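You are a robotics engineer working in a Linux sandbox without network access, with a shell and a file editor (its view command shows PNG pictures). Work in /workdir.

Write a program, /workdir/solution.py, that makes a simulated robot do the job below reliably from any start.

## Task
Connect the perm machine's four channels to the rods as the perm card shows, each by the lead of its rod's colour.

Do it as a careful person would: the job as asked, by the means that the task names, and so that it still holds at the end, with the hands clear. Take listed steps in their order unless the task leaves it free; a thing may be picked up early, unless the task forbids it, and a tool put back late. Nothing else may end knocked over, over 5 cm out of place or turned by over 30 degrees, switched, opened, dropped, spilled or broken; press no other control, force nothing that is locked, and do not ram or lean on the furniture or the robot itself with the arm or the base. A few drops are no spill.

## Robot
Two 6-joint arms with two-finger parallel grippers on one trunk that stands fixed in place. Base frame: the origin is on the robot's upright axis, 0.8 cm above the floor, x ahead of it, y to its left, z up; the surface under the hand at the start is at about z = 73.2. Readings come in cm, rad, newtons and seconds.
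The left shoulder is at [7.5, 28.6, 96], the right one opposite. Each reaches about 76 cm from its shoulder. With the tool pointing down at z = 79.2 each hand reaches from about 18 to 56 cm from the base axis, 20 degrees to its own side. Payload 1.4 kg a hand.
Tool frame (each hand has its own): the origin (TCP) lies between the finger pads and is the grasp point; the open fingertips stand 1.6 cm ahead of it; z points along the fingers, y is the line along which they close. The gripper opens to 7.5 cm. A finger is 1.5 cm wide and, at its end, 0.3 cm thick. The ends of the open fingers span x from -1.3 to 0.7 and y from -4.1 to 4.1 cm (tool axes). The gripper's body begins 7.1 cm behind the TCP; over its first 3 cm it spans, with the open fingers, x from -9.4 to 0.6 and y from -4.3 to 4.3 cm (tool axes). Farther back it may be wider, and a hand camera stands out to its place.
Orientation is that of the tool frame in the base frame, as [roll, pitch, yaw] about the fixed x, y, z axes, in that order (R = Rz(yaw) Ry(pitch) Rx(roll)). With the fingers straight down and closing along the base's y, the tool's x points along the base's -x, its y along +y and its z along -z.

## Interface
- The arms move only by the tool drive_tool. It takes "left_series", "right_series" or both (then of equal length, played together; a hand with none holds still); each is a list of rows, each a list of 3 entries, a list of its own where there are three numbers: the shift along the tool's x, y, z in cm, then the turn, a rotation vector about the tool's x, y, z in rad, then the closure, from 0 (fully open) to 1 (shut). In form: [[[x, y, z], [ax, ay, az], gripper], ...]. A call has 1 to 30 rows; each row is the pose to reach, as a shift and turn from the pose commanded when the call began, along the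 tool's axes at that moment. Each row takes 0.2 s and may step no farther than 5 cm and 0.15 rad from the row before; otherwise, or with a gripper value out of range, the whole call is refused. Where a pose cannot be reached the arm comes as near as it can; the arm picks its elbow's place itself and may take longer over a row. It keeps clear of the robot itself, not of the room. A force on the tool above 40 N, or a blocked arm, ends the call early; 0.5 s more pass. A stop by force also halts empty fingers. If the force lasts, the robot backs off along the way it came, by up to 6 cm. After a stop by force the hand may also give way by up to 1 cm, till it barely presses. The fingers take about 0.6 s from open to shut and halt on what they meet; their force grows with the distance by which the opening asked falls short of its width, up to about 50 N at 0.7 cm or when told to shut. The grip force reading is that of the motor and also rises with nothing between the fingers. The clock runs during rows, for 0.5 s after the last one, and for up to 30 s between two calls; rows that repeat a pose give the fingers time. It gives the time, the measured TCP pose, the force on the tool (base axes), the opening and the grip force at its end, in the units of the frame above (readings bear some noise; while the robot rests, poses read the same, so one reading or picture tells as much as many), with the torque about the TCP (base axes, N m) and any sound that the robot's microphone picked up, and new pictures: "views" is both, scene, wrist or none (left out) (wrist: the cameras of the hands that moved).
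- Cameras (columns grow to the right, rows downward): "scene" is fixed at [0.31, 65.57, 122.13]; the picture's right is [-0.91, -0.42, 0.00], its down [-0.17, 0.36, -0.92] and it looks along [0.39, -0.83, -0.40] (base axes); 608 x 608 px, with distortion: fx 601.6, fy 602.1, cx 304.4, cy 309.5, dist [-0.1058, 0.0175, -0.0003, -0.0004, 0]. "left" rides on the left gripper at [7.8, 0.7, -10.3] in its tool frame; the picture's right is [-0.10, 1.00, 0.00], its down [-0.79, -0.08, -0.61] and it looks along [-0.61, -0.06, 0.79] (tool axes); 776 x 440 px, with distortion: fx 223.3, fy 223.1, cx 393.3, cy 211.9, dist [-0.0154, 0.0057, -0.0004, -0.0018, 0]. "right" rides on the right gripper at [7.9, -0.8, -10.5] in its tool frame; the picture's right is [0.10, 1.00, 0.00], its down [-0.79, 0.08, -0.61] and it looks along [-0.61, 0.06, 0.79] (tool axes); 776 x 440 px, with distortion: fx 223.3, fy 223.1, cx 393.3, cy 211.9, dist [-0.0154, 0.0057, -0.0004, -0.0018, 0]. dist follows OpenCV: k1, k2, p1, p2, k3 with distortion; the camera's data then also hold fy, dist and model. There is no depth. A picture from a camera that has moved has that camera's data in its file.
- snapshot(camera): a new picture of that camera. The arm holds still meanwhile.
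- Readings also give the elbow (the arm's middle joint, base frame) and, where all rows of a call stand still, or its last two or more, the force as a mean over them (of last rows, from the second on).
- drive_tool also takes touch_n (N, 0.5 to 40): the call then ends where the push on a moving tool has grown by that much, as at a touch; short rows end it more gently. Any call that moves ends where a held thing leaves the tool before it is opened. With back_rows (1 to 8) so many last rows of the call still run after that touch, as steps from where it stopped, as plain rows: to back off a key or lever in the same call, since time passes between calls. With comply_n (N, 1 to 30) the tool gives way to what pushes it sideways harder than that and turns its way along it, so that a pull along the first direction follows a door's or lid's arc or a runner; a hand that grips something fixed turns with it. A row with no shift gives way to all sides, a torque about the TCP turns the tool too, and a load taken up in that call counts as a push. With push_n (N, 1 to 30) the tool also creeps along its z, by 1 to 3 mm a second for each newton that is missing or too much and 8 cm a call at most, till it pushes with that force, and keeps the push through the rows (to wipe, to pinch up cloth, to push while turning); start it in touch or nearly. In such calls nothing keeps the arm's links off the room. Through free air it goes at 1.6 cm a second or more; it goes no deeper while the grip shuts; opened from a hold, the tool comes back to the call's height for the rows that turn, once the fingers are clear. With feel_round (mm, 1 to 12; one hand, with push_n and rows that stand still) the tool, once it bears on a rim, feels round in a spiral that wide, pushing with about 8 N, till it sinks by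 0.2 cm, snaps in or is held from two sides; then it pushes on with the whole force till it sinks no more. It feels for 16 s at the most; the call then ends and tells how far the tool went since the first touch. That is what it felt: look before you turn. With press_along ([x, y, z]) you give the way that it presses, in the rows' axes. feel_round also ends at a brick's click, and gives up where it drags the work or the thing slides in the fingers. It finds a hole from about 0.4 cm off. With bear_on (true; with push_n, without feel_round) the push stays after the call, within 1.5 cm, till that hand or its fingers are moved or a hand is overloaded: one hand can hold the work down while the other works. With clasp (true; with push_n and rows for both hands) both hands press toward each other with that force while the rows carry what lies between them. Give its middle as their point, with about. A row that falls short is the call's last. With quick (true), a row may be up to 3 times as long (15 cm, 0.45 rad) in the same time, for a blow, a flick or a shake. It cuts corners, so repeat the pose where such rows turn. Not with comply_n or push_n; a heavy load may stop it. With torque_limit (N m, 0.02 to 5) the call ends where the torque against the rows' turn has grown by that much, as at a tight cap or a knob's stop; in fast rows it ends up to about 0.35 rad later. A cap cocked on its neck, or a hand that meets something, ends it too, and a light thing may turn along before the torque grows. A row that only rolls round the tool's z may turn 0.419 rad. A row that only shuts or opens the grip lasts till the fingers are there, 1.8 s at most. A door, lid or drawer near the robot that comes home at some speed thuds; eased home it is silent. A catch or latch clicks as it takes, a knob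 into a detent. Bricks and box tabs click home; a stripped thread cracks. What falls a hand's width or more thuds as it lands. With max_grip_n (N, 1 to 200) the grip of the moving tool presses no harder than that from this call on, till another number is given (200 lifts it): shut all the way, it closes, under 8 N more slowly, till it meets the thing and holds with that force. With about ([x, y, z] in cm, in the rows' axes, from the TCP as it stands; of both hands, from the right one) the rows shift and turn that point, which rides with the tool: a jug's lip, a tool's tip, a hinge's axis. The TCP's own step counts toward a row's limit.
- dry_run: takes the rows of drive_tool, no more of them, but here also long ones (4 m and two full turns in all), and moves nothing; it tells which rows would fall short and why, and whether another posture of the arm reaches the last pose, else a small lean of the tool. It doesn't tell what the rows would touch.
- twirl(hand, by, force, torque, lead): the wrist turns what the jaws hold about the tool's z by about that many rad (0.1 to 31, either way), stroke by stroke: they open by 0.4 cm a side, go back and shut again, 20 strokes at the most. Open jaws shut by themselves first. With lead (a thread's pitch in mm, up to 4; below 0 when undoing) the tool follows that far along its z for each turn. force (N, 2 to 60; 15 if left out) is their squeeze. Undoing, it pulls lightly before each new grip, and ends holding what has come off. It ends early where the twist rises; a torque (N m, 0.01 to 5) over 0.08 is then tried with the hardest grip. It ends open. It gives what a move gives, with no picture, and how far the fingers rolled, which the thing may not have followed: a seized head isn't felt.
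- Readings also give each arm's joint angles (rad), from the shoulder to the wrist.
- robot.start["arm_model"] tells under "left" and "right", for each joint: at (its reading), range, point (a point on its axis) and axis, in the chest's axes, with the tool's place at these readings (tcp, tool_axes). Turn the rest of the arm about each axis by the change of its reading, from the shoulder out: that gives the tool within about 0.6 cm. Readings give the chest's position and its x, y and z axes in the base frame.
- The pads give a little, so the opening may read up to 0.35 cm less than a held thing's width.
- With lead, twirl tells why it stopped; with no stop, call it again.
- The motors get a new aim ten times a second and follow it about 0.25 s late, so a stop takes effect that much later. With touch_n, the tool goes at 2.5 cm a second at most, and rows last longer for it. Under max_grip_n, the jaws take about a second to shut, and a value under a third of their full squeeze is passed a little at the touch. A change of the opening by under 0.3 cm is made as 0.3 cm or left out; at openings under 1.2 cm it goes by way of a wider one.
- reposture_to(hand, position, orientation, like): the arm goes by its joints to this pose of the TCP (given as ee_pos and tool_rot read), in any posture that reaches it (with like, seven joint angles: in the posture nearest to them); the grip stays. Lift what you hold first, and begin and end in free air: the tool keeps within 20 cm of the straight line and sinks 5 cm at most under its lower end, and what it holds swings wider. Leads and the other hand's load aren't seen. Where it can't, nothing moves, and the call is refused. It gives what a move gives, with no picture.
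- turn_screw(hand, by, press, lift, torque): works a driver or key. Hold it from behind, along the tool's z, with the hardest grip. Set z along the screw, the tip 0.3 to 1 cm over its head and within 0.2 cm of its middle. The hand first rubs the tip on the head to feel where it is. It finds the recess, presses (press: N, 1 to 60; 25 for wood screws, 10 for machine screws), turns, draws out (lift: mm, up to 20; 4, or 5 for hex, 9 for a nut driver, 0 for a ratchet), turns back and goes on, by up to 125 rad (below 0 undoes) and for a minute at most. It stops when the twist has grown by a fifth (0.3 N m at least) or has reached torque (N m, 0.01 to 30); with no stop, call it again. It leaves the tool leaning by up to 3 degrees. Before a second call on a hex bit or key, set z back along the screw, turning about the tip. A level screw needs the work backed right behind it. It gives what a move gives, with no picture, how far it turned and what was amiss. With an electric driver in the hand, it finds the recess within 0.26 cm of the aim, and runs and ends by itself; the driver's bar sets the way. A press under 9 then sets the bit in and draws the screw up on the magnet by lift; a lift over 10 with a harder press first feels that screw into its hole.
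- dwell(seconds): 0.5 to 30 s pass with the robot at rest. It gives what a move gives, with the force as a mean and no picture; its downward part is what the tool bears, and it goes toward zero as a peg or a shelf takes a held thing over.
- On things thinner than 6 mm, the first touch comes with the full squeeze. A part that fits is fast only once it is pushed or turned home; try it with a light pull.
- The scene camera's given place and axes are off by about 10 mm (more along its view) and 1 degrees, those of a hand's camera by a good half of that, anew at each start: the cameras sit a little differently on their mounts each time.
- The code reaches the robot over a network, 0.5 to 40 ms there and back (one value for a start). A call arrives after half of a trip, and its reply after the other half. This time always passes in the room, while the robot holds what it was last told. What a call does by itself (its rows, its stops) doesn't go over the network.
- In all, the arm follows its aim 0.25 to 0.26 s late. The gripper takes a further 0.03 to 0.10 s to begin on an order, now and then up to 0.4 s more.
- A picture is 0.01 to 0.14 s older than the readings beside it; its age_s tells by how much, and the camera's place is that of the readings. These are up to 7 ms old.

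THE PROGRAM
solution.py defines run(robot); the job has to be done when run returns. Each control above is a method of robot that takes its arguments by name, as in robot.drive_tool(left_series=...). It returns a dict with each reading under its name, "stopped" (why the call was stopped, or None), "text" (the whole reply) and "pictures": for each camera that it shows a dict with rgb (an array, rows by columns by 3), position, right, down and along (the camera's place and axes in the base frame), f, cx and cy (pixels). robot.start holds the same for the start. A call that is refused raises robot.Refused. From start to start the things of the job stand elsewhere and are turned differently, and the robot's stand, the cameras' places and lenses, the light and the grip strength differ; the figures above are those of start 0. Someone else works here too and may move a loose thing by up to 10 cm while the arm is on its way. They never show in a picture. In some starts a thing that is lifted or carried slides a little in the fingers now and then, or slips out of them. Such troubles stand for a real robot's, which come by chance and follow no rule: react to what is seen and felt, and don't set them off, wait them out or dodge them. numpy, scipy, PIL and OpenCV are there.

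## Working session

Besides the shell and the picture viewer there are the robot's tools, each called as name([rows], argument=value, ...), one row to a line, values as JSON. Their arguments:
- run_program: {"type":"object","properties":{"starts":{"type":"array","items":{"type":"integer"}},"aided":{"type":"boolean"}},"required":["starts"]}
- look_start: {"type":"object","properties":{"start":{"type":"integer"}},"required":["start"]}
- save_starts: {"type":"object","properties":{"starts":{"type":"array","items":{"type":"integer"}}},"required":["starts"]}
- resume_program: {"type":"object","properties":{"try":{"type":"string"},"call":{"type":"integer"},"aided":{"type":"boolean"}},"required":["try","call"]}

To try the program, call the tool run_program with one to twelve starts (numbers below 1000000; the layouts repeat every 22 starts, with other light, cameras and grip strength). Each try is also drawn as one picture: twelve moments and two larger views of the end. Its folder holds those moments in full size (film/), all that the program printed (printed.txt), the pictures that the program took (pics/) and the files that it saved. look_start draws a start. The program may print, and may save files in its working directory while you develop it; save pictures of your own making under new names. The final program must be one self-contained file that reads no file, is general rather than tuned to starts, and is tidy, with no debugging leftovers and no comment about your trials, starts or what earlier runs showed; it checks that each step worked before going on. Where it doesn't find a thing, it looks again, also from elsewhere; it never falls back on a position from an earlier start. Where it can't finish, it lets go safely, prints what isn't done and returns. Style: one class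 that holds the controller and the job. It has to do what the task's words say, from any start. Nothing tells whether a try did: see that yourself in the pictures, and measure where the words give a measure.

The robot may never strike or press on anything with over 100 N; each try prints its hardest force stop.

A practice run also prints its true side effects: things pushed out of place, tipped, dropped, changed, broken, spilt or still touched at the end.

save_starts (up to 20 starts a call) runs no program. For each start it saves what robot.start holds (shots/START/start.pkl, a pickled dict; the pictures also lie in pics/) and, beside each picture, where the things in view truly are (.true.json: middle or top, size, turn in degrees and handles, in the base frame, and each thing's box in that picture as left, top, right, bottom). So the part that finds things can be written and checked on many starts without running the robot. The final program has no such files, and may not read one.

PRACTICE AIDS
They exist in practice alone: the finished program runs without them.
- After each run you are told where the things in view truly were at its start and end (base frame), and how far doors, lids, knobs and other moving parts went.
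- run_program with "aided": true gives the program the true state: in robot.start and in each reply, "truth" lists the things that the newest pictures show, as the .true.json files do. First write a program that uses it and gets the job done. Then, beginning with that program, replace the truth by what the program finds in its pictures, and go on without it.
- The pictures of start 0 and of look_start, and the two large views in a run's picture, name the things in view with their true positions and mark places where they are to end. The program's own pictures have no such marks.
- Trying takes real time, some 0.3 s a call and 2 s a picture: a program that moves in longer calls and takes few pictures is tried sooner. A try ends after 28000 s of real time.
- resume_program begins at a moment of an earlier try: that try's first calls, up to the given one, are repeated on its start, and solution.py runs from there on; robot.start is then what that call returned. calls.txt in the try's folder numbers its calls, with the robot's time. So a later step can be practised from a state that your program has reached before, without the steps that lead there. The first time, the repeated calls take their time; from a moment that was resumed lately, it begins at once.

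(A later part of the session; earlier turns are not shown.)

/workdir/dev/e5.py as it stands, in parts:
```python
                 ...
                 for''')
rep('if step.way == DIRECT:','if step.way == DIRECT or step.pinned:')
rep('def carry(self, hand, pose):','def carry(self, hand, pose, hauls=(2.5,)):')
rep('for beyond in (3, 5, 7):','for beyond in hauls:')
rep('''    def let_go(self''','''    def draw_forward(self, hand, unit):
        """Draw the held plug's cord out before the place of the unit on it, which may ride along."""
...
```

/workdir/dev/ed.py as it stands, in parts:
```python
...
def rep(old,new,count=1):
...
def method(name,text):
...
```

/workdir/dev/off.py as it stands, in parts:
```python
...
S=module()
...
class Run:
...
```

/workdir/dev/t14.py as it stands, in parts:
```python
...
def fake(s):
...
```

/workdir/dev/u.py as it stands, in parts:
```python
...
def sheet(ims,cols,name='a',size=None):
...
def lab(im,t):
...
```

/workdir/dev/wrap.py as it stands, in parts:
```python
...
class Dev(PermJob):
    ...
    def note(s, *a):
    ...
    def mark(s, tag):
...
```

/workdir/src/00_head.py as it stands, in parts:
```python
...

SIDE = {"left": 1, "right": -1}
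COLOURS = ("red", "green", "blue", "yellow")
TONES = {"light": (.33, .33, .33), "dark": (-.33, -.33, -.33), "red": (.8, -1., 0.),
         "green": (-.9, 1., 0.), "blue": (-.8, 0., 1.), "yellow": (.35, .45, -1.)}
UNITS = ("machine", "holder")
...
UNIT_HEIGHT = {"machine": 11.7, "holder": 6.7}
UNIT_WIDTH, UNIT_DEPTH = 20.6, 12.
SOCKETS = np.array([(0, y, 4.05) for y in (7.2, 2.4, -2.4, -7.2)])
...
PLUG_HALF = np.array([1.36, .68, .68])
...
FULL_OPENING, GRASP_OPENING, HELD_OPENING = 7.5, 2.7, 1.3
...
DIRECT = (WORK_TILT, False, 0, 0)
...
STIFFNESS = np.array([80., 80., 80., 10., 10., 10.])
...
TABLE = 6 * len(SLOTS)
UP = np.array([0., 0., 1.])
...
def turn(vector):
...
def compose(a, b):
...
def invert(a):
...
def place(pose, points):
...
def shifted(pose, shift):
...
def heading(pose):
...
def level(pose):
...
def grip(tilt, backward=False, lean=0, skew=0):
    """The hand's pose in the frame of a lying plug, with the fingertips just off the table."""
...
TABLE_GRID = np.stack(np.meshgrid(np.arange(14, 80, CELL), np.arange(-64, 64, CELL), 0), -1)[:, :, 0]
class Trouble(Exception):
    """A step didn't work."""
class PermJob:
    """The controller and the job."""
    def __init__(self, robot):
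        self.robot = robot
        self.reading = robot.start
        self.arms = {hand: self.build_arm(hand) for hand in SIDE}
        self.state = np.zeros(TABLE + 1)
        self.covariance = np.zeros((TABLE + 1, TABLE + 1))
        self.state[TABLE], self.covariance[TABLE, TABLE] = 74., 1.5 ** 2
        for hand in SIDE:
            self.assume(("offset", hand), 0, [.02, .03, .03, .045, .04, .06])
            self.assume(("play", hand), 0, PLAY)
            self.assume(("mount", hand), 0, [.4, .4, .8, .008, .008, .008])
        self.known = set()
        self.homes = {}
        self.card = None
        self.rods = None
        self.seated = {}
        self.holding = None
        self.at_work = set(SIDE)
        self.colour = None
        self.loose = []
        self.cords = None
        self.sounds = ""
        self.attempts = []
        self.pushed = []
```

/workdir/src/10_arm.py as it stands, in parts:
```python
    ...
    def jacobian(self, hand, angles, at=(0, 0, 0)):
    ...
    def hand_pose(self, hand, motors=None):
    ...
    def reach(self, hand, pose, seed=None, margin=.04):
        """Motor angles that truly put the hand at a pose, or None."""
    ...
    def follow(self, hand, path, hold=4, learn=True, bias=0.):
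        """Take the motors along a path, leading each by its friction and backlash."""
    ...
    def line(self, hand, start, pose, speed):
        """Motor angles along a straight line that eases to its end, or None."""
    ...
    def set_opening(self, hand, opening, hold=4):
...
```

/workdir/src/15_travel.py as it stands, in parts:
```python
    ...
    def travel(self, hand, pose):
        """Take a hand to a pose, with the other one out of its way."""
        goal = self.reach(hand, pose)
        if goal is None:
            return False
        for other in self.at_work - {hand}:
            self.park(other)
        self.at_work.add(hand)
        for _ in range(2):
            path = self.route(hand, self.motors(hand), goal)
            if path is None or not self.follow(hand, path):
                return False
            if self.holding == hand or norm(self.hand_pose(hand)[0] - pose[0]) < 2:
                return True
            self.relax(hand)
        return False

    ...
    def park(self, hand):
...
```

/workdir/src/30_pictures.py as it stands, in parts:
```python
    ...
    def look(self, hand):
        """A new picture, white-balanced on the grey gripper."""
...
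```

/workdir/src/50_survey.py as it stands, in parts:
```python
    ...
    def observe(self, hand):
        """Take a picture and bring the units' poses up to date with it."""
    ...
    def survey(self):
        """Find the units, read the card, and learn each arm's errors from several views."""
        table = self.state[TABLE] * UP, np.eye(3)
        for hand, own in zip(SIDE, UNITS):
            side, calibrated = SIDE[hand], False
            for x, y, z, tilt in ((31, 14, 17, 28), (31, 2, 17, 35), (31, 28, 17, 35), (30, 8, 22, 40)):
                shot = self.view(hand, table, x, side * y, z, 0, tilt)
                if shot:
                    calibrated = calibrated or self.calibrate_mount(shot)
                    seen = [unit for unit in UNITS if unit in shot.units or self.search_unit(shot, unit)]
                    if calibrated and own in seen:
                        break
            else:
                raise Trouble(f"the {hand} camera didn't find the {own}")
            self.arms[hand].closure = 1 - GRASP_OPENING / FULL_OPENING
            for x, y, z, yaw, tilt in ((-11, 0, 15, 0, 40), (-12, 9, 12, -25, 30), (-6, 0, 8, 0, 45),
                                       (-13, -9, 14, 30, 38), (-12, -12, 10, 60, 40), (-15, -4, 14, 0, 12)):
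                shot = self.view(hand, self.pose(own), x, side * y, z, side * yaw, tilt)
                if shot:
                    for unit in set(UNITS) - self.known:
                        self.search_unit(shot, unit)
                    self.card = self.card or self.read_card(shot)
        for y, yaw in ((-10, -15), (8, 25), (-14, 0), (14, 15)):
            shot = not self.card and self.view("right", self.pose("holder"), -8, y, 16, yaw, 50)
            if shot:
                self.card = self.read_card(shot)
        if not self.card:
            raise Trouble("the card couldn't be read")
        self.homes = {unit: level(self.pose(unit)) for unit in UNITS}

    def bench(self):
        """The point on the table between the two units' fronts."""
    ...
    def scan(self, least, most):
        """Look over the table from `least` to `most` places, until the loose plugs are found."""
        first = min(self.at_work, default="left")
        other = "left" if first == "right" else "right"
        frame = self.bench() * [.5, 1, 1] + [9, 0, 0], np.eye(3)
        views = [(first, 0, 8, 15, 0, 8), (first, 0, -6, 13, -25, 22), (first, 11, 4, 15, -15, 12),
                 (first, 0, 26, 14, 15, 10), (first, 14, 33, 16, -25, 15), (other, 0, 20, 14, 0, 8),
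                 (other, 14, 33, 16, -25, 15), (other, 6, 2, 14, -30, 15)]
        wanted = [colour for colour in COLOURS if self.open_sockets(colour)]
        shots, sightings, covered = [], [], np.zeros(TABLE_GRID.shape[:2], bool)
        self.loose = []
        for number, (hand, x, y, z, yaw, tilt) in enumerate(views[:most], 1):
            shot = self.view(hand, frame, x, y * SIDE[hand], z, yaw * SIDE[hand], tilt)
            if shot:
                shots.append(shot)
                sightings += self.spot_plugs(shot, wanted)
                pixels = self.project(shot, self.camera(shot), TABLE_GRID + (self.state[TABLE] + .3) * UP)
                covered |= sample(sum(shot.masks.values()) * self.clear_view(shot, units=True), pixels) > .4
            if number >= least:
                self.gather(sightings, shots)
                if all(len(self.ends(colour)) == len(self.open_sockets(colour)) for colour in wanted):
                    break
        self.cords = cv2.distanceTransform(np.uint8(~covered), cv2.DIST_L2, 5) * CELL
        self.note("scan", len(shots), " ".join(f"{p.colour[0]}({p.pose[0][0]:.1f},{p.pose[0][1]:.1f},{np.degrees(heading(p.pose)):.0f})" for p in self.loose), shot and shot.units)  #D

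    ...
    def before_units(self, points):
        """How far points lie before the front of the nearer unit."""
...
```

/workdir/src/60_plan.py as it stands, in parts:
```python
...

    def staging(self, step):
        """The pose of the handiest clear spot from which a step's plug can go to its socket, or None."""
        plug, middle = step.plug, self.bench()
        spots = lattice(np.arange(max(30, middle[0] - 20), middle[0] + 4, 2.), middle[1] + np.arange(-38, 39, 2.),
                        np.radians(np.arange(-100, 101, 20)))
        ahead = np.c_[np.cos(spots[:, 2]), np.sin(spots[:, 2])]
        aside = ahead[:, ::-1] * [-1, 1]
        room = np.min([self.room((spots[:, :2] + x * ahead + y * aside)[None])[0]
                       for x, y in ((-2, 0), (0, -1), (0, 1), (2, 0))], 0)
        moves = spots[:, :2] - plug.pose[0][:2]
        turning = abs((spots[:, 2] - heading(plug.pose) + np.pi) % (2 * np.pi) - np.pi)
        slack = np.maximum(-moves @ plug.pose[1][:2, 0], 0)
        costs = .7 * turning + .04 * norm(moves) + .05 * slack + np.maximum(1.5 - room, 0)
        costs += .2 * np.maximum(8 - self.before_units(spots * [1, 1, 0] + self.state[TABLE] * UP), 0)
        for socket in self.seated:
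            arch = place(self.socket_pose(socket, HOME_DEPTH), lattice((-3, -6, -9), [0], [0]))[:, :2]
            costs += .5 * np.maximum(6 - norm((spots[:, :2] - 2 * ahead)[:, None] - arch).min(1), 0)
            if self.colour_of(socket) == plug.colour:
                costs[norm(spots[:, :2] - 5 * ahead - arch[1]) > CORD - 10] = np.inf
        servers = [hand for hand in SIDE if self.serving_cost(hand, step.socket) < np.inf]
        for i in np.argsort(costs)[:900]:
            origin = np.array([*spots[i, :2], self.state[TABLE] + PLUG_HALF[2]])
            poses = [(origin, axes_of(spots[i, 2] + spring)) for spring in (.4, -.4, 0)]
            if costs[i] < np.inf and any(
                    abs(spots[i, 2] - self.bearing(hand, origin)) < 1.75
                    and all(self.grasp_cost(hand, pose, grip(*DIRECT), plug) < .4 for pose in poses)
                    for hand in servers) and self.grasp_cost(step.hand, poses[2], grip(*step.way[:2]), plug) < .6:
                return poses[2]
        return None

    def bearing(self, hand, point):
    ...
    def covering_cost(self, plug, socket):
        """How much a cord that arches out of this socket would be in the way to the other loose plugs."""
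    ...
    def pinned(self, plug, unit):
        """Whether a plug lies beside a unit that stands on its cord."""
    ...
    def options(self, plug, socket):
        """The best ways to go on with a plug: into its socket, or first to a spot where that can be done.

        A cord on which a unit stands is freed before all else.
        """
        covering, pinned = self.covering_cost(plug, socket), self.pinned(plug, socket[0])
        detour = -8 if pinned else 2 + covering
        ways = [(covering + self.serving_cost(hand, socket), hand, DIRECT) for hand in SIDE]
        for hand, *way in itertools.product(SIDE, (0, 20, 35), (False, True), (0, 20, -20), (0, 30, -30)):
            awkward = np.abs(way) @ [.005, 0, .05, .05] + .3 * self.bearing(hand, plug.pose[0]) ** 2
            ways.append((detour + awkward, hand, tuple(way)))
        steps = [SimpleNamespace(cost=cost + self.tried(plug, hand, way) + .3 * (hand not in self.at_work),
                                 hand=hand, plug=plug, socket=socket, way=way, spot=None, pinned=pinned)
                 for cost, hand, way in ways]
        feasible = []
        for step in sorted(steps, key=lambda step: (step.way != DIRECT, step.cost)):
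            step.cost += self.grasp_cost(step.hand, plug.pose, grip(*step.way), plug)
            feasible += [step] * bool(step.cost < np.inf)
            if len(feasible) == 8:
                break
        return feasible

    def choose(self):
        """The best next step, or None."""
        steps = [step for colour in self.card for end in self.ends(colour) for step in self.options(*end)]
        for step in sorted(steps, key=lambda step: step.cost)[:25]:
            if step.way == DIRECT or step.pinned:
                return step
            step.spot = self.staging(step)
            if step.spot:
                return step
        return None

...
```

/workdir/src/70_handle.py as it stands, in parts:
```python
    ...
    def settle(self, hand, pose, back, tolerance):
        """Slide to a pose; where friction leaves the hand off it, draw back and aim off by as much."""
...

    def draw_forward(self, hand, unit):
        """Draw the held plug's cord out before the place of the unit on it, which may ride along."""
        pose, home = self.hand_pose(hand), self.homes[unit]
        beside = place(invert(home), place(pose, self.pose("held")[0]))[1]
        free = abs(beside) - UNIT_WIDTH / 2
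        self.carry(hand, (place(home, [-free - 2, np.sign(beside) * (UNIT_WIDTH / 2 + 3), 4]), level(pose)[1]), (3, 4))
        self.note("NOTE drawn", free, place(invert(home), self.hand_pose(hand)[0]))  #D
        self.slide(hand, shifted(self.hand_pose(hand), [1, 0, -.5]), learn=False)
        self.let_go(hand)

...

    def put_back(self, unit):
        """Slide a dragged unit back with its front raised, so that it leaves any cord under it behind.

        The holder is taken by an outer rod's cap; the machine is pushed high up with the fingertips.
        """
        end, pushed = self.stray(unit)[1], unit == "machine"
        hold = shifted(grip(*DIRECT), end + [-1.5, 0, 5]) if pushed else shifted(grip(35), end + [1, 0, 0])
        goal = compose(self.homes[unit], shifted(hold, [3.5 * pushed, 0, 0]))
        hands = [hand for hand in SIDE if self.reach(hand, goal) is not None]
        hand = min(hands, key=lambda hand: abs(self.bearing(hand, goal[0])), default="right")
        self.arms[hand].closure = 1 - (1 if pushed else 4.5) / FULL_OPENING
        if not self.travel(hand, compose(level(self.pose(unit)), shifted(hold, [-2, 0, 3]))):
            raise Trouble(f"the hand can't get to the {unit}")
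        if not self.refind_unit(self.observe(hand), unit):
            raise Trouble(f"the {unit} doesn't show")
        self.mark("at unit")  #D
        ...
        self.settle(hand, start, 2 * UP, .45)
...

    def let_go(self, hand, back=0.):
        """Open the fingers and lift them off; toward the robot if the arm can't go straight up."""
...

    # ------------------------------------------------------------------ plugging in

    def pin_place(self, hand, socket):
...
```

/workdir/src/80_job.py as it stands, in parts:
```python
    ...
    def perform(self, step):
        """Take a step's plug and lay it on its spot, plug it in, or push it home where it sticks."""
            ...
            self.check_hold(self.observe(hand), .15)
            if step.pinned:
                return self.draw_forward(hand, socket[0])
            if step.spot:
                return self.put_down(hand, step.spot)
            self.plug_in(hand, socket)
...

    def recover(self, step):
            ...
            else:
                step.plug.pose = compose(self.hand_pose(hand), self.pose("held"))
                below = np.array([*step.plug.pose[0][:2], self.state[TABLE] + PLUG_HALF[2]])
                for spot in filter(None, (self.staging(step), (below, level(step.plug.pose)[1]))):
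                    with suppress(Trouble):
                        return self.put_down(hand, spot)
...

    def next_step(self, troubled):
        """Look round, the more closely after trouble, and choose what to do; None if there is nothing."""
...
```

```bash
cd /workdir/dev; for s in 21 13; do grep -v "depth\|raised" ../runs/014_start$s/notes.txt | cut -c1-190; done; cat > film.py <<'E'
from u import *
import sys
ims=[]
for a in sys.argv[2:]:
    st,ks=a.split(':'); fs=sorted(glob.glob(f'/workdir/runs/{int(sys.argv[1]):03d}_start{st}/film/*.png'))
    ims+=[lab(cv2.imread(fs[int(k)])[:,120:520,::-1],st+' '+fs[int(k)].split('/')[-1]) for k in ks.split(',')]
sheet(ims,4)
E
python film.py 14 21:5,7,9,11 13:5,7,9,11
```

```text
[c0 p-1 0s] MARK start
[c28 p12 63s] MARK surveyed
[c43 p19 100s] scan 7 r(48.8,37.2,82) b(41.5,-21.6,-96) r(41.6,-8.3,-102) b(45.8,23.5,102) y(46.5,-19.3,-96) y(50.6,26.8,86) g(52.8,-12.8,-111) g(68.8,30.1,46) ['machine']
[c43 p19 100s] STEP ('green', 'left', (35, False, -20, -30)) ('machine', 1) -5.11 [68.85 30.12 74.66] None
[c45 p20 108s] hover [ 0.6   0.06 -0.25] 20.19
[c47 p21 111s] hover [ 0.21  0.38 -0.04] 1.49
[c47 p21 111s] finger place 0.00 0
[c49 p22 113s] plug 56 0.88 0.95 [69.64 30.6   0.35  1.19 -0.01  0.01]
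[c50 p22 116s] settle [ 0.07 -0.08  0.51]
[c52 p22 119s] settle [-0.05  0.06  0.48]
[c54 p22 122s] settle [ 0.19 -0.22  0.44]
[c55 p22 124s] width 1.29 54.90
[c57 p23 127s] held 59 0.53 0.54 [-0.54 -0.01 -1.82 -0.    0.4  -0.  ] 1.29
[c57 p23 127s] HELD again 56 0.62 3.74 [-0.56 -0.03 -2.06  0.    0.5  -0.  ] 1.29
[c58 p23 132s] NOTE haul [-1.77  0.55  0.39] [2.3, -2.1, 1.3]
[c60 p23 136s] NOTE haul [-1.74  0.62  0.17] [-8.7, -2.8, -1.2]
[c62 p23 141s] NOTE drawn 5.13 [-5.44 12.88  3.87]
[c74 p27 174s] MARK inspected
[c74 p27 174s] NOTE unit machine [56.85 12.91  0.15  0.12  0.04  0.  ] [59.14 14.96 74.1 ] -0.17 (np.float64(4.248707886916663), array([0.  , 7.2 , 4.05]))
[c74 p27 174s] NOTE unit holder [58.66 -8.35 -0.05 -0.12  0.01 -0.  ] [58.44 -9.27 73.9 ] -0.13 (np.float64(0.6620995314824143), array([ 0.  , -7.2 ,  4.05]))
[c77 p28 185s] MARK at unit
[c78 p28 188s] settle [ 0.03  0.03 -0.15]
[c81 p29 191s] put back [0.02 0.03 0.14] [2.3, -0.2, -2.7] 0.95 
[c83 p30 196s] put back [-5.52 -0.03 -0.19] [-21.0, 0.6, 3.0] 0.95 
[c85 p31 201s] put back [-5.48 -0.02 -0.35] [-19.9, 0.1, 16.7] 0.92 
[c92 p33 222s] MARK inspected
[c92 p33 222s] NOTE unit machine [58.84 16.02  0.11 -0.11  0.03 -0.  ] [59.14 14.96 74.1 ] -0.17 (np.float64(1.045582514875666), array([0.  , 7.2 , 4.05]))
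[c92 p33 222s] NOTE unit holder [58.91 -8.4  -0.06 -0.12  0.01  0.  ] [58.44 -9.27 73.9 ] -0.13 (np.float64(0.6402001324738364), array([ 0.  , -7.2 ,  4.05]))
[c96 p35 230s] scan 2 r(41.6,-7.9,-102) g(53.0,-12.2,-116) y(46.8,-18.9,-93) b(41.8,-21.2,-95) b(45.9,24.1,96) r(48.5,37.5,82) y(50.5,27.2,84) g(59.7,30.9,74) None
[c96 p35 230s] NOTE relax [ 0.    0.02 -0.02 -0.01  0.02 -0.01]
[c97 p35 232s] after relax [ 0.   0.  -0.2  0.2 -0.2  0. ]
[c97 p35 232s] miss [-20.54   6.08  12.83]
[c99 p36 235s] miss [-14.89 -10.    15.02]
[c0 p-1 0s] MARK start
[c27 p11 62s] MARK surveyed
[c29 p12 65s] scan 1 r(34.8,-34.7,-97) b(40.8,-34.0,-98) g(46.9,-39.2,-96) y(57.5,-50.6,-76) y(49.5,-5.5,103) r(40.5,11.4,83) g(52.5,6.6,77) b(46.9,12.0,83) ['machine', 'holder']
[c29 p12 65s] STEP ('yellow', 'right', (0, False, 20, 0)) ('holder', 3) -6.84 [ 57.54 -50.62  74.15] None
[c31 p13 72s] hover [ 0.02 -0.38 -0.08] -2.14
[c31 p13 72s] finger place 0.00 0
[c33 p14 74s] plug 47 0.87 3.60 [ 57.52 -51.02   0.45  -1.37   0.04   0.06]
[c34 p14 76s] settle [-0.21 -0.    0.06]
[c35 p14 78s] width 1.33 50.00
[c37 p15 81s] held 59 0.90 1.42 [ 0.16  0.01 -1.73  0.    0.02  0.  ] 1.33
[c38 p15 86s] NOTE haul [-1.5   0.39  0.  ] [2.2, -1.0, 2.8]
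[c40 p15 91s] NOTE drawn 10.75 [-11.57 -13.4    3.92]
[c54 p20 124s] MARK inspected
[c54 p20 124s] NOTE unit machine [56.27 -4.9  -0.08 -0.05  0.02  0.  ] [56.31 -4.77 73.42] -0.05 (np.float64(0.09087474449971164), array([0.  , 7.2 , 4.05]))
[c54 p20 124s] NOTE unit holder [ 52.9  -26.5    0.13  -0.35   0.01  -0.  ] [ 54.11 -28.69  73.57] -0.16 (np.float64(3.193990413798731), array([ 0.  , -7.2 ,  4.05]))
[c56 p21 128s] MARK at unit
[c57 p21 131s] settle [0.25 0.04 0.04]
[c60 p22 136s] put back [-0.94  0.37  0.57] [3.7, -0.2, -13.8] 3.11 
[c62 p23 139s] put back [-1.84  0.38  0.55] [-6.4, 1.8, -6.9] 3.11 
[c64 p24 142s] put back [-1.76  0.39  0.39] [-5.8, 1.5, 13.0] 3.15 
[c70 p26 156s] MARK inspected
[c70 p26 156s] NOTE unit machine [56.28 -4.92 -0.08 -0.05  0.02  0.  ] [56.31 -4.77 73.42] -0.05 (np.float64(0.10909008155025032), array([0.  , 7.2 , 4.05]))
[c70 p26 156s] NOTE unit holder [ 52.32 -28.24   0.18  -0.22   0.02  -0.  ] [ 54.11 -28.69  73.57] -0.16 (np.float64(2.19947042227965), array([ 0.  , -7.2 ,  4.05]))
[c72 p27 160s] MARK at unit
[c73 p27 163s] settle [ 0.17  0.03 -0.  ]
[c76 p28 168s] put back [-1.13  0.46  0.47] [3.6, -0.7, -13.7] 3.15 
[c78 p29 171s] put back [-3.26  0.86  0.77] [-8.4, 4.4, -0.6] 3.15 
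[c80 p30 174s] put back [-2.68  0.62  0.44] [-8.7, 2.6, 15.1] 3.15 
[c86 p32 187s] MARK inspected
[c86 p32 187s] NOTE unit machine [56.29 -4.95 -0.1  -0.05  0.02  0.  ] [56.31 -4.77 73.42] -0.05 (np.float64(0.12621950593934014), array([0.  , 7.2 , 4.05]))
[c86 p32 187s] NOTE unit holder [ 51.51 -27.95   0.28  -0.22   0.03  -0.  ] [ 54.11 -28.69  73.57] -0.16 (np.float64(3.0029196699168863), array([ 0.  , -7.2 ,  4.05]))
[c92 p35 199s] scan 3 r(34.6,-34.8,-98) b(40.6,-34.2,-97) y(41.1,-39.1,-121) g(46.5,-40.2,-96) r(40.5,11.2,83) y(49.5,-6.3,103) g(52.4,5.6,78) b(46.7,11.8,77) ['machine', 'holder']
[c92 p35 199s] NOTE relax [-0.01  0.02 -0.02  0.01 -0.01 -0.01]
[c93 p35 201s] after relax [ 0.2 -0.2  0.2  0.   0.1  0. ]
[c95 p36 204s] miss [-15.16  10.15  14.87]
[c97 p37 207s] miss [-14.91  -9.9   15.33]
```

View /workdir/v/a.png

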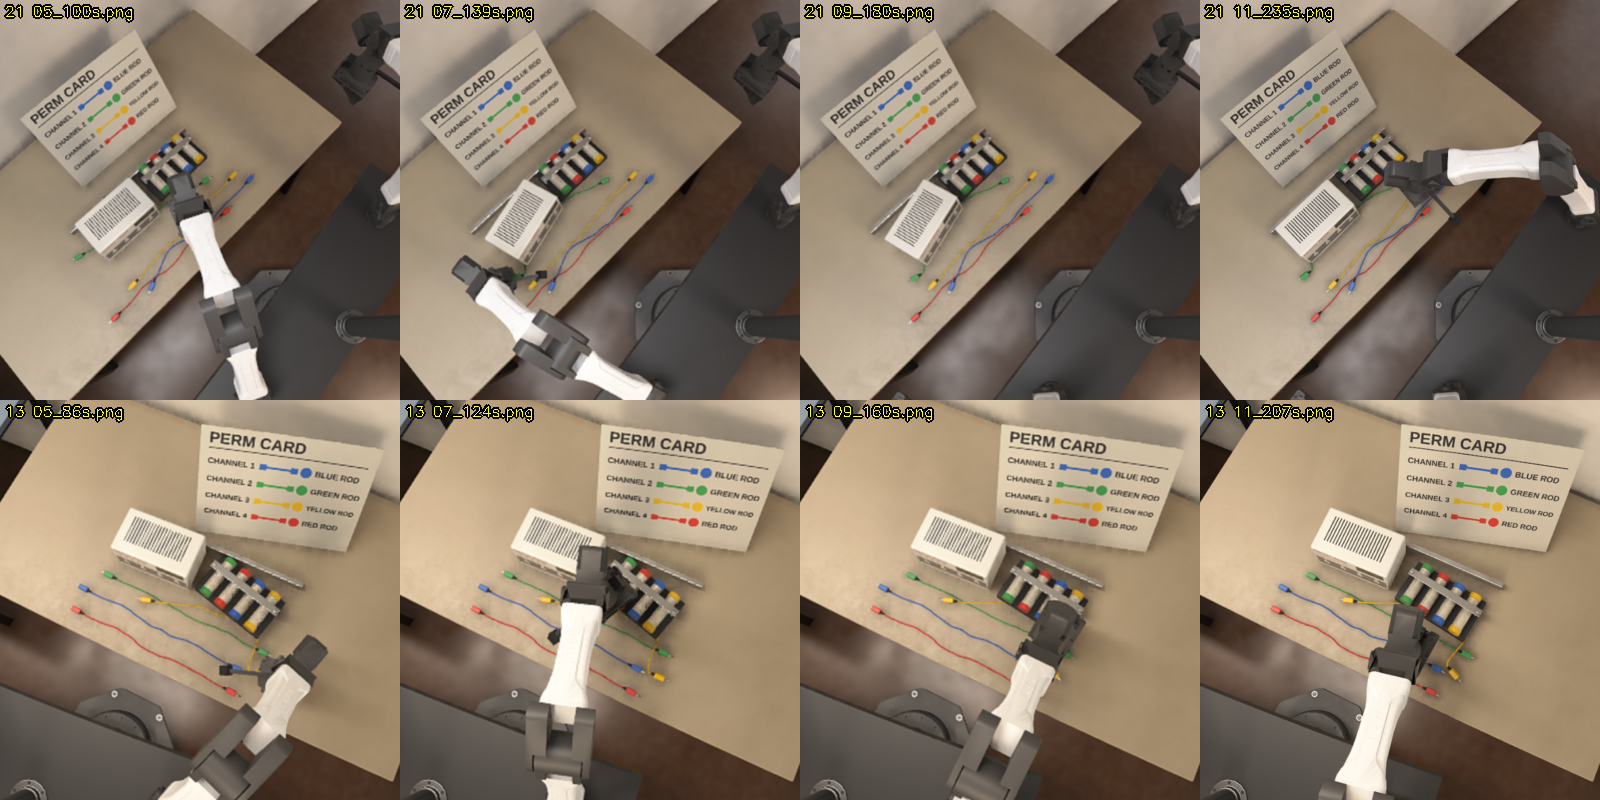

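```bash
cd /workdir/dev; cat > e6.py <<'E'
from ed import *
method('draw_forward',''); method('stray',''); method('put_back','')
rep('''        self.homes = {}
''','')
rep('''        self.homes = {unit: level(self.pose(unit)) for unit in UNITS}
''','')
rep('''        for other in self.at_work - {hand}:
            self.park(other)
''','''        for other in self.at_work - {hand, self.holding}:
            if not self.arms[other].load.any():
                self.park(other)
''')
rep('with the other one out of its way.','with the other one out of its way unless that is busy.')
rep('''SIDE = {"left": 1, "right": -1}
''','''SIDE = {"left": 1, "right": -1}
OTHER = {"left": "right", "right": "left"}
''')
rep('''        other = "left" if first == "right" else "right"
''','''        other = OTHER[first]
''')
method('pinned','''
    def pinning(self, colour):
        """The unit that stands on a loose lead, the plug beside it, and how far in the cord lies; or None."""
        ends = self.ends(colour)
        for plug, (unit, _) in ends:
            cord = place(invert(self.pose(unit)), np.linspace(ends[0][0].pose[0], ends[-1][0].pose[0], 90))
            depth = cord[abs(cord[:, 1]) < UNIT_WIDTH / 2, 0].max(initial=-1)
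            if depth > 0 and self.before_units(plug.pose[0]) < 0:
                return SimpleNamespace(unit=unit, plug=plug, depth=depth)
        return None

    def tipping_pose(self, hand, unit):
        """Where a hand takes the holder by its outer rod's cap, or leans on the top of the machine's front."""
        pose = level(self.pose(unit))
        if unit == "holder":
            return compose(pose, shifted(grip(35), SOCKETS[-1] + [1, 0, 0]))
        skew = np.clip(np.degrees(self.bearing(hand, pose[0]) - heading(pose)), -35, 35)
        return compose(pose, shifted(grip(60, skew=skew), [-1, 0, UNIT_HEIGHT[unit] - 2]))
''')
rep('''        covering, pinned = self.covering_cost(plug, socket), self.pinned(plug, socket[0])
        detour = -8 if pinned else 2 + covering
''','''        covering, pin = self.covering_cost(plug, socket), self.pinning(plug.colour)
        detours = dict.fromkeys(SIDE, -4 if pin and pin.plug is plug else 2 + covering)
        helped = [hand for hand in SIDE if pin and pin.depth > 1.5 and self.reach(
            OTHER[hand], shifted(self.tipping_pose(OTHER[hand], pin.unit), [2, 0, 2])) is not None]
        detours.update({hand: -16 if pin.plug is plug else -10 for hand in helped})
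''')
rep('detour + awkward','detours[hand] + awkward')
rep('spot=None, pinned=pinned)','spot=None, pin=hand in helped and pin)')
rep('''            if step.way == DIRECT or step.pinned:
                return step
            step.spot = self.staging(step)
''','''            if step.way == DIRECT:
                return step
            step.spot = self.staging(step, self.drawn_out(step) if step.pin else step.plug.pose)
''')
rep('''    def staging(self, step):
        """The pose of the handiest clear spot from which a step's plug can go to its socket, or None."""''','''    def drawn_out(self, step):
        """How far the plug of a pinned lead has to go for all the lead to lie before the units."""
        outward = (1 if step.socket[0] == "machine" else -1) * (10 if step.plug is step.pin.plug else 27)
        origin, axes = step.plug.pose
        return np.array([max(31, self.bench()[0] - 20), origin[1] + outward, origin[2]]), axes

    def staging(self, step, near):
        """The handiest clear spot near a pose from which a step's plug can go to its socket, or None."""''')
rep('''        moves = spots[:, :2] - plug.pose[0][:2]
        turning = abs((spots[:, 2] - heading(plug.pose) + np.pi) % (2 * np.pi) - np.pi)
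        slack = np.maximum(-moves @ plug.pose[1][:2, 0], 0)
''','''        moves = spots[:, :2] - near[0][:2]
        turning = abs((spots[:, 2] - heading(near) + np.pi) % (2 * np.pi) - np.pi)
        slack = np.maximum(-moves @ near[1][:2, 0], 0)
''')
rep('''                step.plug.pose = compose(self.hand_pose(hand), self.pose("held"))
                below = np.array([*step.plug.pose[0][:2], self.state[TABLE] + PLUG_HALF[2]])
                for spot in filter(None, (self.staging(step), (below, level(step.plug.pose)[1]))):
''','''                below = level(compose(self.hand_pose(hand), self.pose("held")))
                below[0][2] = self.state[TABLE] + PLUG_HALF[2]
                for spot in filter(None, (self.staging(step, below), below)):
''')
rep('''            if step.pinned:
                return self.draw_forward(hand, socket[0])
            if step.spot:
''','''            if step.spot and step.pin:
                self.free_lead(step)
            if step.spot:
''')
rep('''    # ------------------------------------------------------------------ plugging in
''','''    # ------------------------------------------------------------------ freeing a lead

    def heave(self, hand, pose, force, speed=2.):
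        """Slide to a pose while the fingertips come to exert a force."""
        arm, motors = self.arms[hand], self.motors(hand)
        load = self.jacobian(hand, motors, (0, 0, -1.5))[:3].T @ force / 100
        path = self.line(hand, motors, pose, speed) or [motors] * 4
        loads, arm.load = np.linspace(arm.load, load, len(path) + 1)[1:], load
        return self.follow(hand, path, 2, False, loads / STIFFNESS)

    def tip_up(self, hand, unit, lift):
        """Raise the front of a unit that the hand touches by tipping it on its back edge."""
        base, low = level(self.pose(unit)), self.hand_pose(hand)[0][2]
        hinge, tilt = place(base, [UNIT_DEPTH, 0, 0]), turn(.05 * base[1][:, 1])
        way = base[1] @ ([.9, 0, .44] if unit == "machine" else [.2, 0, 1])
        force, risen = 4., 0.
        for _ in range(20):
            if force > 22 or not self.heave(hand, compose((hinge - tilt @ hinge, tilt), self.hand_pose(hand)), force * way):
                break
            before, risen = risen, self.hand_pose(hand)[0][2] - low
            self.note("heave", force, place(invert(base), self.hand_pose(hand)[0]), risen, self.reading[hand + "_force"], self.motors(hand)[2], self.look(hand) and "")  #D
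            if risen > lift:
                return
            force += np.interp(risen - before, (.1, .4, .9), (2, 0, -1))
        raise Trouble(f"the {unit} can't be raised off it")

    def free_lead(self, step):
        """Draw the held lead out from under a unit while the other hand raises that."""
        helper, unit = OTHER[step.hand], step.pin.unit
        apart, shut = (4.5, 2.6) if unit == "holder" else (0, 0)
        self.arms[helper].closure = 1 - apart / FULL_OPENING
        if not self.travel(helper, shifted(self.tipping_pose(helper, unit), [-3, 0, 3])):
            raise Trouble(f"the other hand didn't get to the {unit}")
        self.observe(helper)
        self.mark("at unit")  #D
        self.settle(helper, self.tipping_pose(helper, unit), np.array([-1.5, 0, 1.5]), .6)
        self.set_opening(helper, shut)
        contact = self.hand_pose(helper)
        headroom = .8 if step.plug is step.pin.plug else 1.9
        try:
            self.tip_up(helper, unit, np.clip(headroom / (1 - step.pin.depth / UNIT_DEPTH), 2, 4))
            far = self.drawn_out(step)[0] + 6 * UP, step.spot[1]
            if not any(self.travel(step.hand, compose(pose, invert(self.pose("held"))))
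                       for pose in (far, shifted(step.spot, 6 * UP))):
                raise Trouble(f"it didn't come out from under the {unit}")
            self.note("drawn", self.hand_pose(step.hand)[0], far[0], self.look(helper) and "")  #D
        finally:
            self.heave(helper, contact, np.zeros(3), 1.2)
            self.let_go(helper, 4)

    # ------------------------------------------------------------------ plugging in
''')
E
python e6.py; cat > x4.py <<'E'
def experiment(job):
    job.survey()
    job.mark('surveyed')
    step=job.next_step(False)
    job.perform(step)
    job.scan(3,3)
E
python mk.py x4; python - <<'E'
from t14 import *
for s in range(22):
    job=fake(s)
    if len(job.known)==2:
        for c in S.COLOURS:
            p=job.pinning(c)
            if p: st=job.choose(); print(s,c,p.unit,round(p.depth,1),st.hand,st.way,bool(st.pin),st.spot[0])
for st in (21,13):
  r=Run(14,st); job=S.PermJob.__new__(S.PermJob); job.__dict__.update(r.shots[20 if st==21 else 13][3]); job.note=print; job.attempts=[]; job.cords=np.full(S.TABLE_GRID.shape[:2],5,np.float32)
  c=job.choose(); print(c.hand,c.way,c.pin and c.pin.depth,c.spot[0],c.pin and job.reach(S.OTHER[c.hand],job.tipping_pose(S.OTHER[c.hand],c.pin.unit)))
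E
```

```text
1681 lines
0 yellow holder 0.2 right (0, False, 0, 0) False [ 42.   -48.13  73.88]
13 yellow holder 3.4 left (35, True, 0, 0) True [34.66 20.13 75.38]
left (35, False, -20, -30) 5.75330079247302 [38.68 40.9  74.68] [ 0.81  1.09  0.98 -0.04  1.83  0.12]
left (35, True, 0, 0) 2.9780250477896857 [35.21 21.27 74.17] [-0.14  0.62  1.86  0.07  1.59  0.02]
```

```bash
cd /workdir; ls; wc -l src/*; cat dev/x4.py; cat dev/mk.py; cat dev/wrap.py
```

```text
dev
pics
runs
shots
solution.py
src
src_v1
src_v2
start0
v
  196 src/00_head.py
  165 src/10_arm.py
   77 src/15_travel.py
   93 src/20_filter.py
  235 src/30_pictures.py
  128 src/40_leads.py
  124 src/50_survey.py
  183 src/60_plan.py
  307 src/70_handle.py
   99 src/80_job.py
 1607 total
def experiment(job):
    job.survey()
    job.mark('surveyed')
    step=job.next_step(False)
    job.perform(step)
    job.scan(3,3)
"""mk.py final | mk.py EXP [rundir call]"""
import sys,glob,pickle,zlib,base64
src=''.join(open(f).read() for f in sorted(glob.glob('/workdir/src/[0-9]*.py')))
if sys.argv[1]=='final':
    out=''.join(l for l in src.splitlines(True) if not l.rstrip().endswith('#D'))
else:
    saved=None
    if len(sys.argv)>2:
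        log=pickle.load(open(f'/workdir/runs/{sys.argv[2]}/log.pkl','rb'))
        saved=base64.b64encode(zlib.compress(pickle.dumps([e for e in log if e[0]=='mark' and e[1]==int(sys.argv[3])][-1][2])))
    exp='def experiment(job):\n    job.work()\n' if sys.argv[1]=='dev' else open(f'/workdir/dev/{sys.argv[1]}.py').read()
    out=src+open('/workdir/dev/wrap.py').read()+f'\n\nSAVED={saved!r}\n'+exp
compile(out,'s','exec'); open('/workdir/solution.py','w').write(out); print(len(out.splitlines()),'lines')


import pickle, copy, time, traceback
np.set_printoptions(precision=2, suppress=True, linewidth=200)


class Tap:
    def __init__(s, robot):
        s.r = robot; s.start = robot.start; s.Refused = robot.Refused; s.n = 0

    def __getattr__(s, name):
        def call(**kw):
            s.n += 1
            return getattr(s.r, name)(**kw)
        return call


class Dev(PermJob):
    def __init__(s, robot, saved=None):
        s.log = []; s.text = []; s.npic = 0
        if saved:
            s.__dict__.update(saved); s.robot = Tap(robot); s.robot.n = saved['calls']
        else:
            super().__init__(Tap(robot))
        s.mark('start')

    def frozen(s):
        d = {k: v for k, v in s.__dict__.items() if k not in ('robot', 'log', 'text', 'npic')}
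        d['reading'] = {k: v for k, v in s.reading.items() if k != 'pictures'}
        d['calls'] = s.robot.n
        return copy.deepcopy(d)

    def note(s, *a):
        s.text.append(f"[c{s.robot.n} p{s.npic - 1} {s.reading['time_s']:.0f}s] " + ' '.join(f'{x:.2f}' if isinstance(x, (float, np.floating)) else str(x) for x in a))

    def mark(s, tag):
        s.note('MARK', tag); s.log.append(('mark', s.robot.n, s.frozen()))

    def look(s, hand):
        shot = super().look(hand); s.npic += 1
        d = s.frozen(); d.pop('cords', None)
        s.log.append(('shot', s.robot.n, {k: v for k, v in shot.__dict__.items() if k not in ('rgb', 'smooth', 'masks')}, d))
        return shot

    def take(s, reply):
        super().take(reply)
        if reply.get('stopped') or 'out of reach' in reply['text']:
            s.note('STOP', reply.get('stopped'), [k for k in reply if 'reach' in k])
        extra = {k: v for k, v in reply.items() if 'sound' in k or 'hear' in k}
        if extra: s.note('SOUND', extra)
        s.log.append(('move', s.robot.n, {k: v for k, v in reply.items() if k not in ('pictures',)},
                      {h: (a.command.copy(), a.sag.copy(), a.friction.copy()) for h, a in s.arms.items()}))

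    def save(s):
        pickle.dump(s.log, open('log.pkl', 'wb')); open('notes.txt', 'w').write('\n'.join(s.text) + '\n')


def run(robot):
    job = Dev(robot, SAVED and pickle.loads(__import__('zlib').decompress(__import__('base64').b64decode(SAVED))))
    try:
        experiment(job)
    except Exception:
        job.note(traceback.format_exc()); print(traceback.format_exc()[-600:])
    finally:
        job.save()
```

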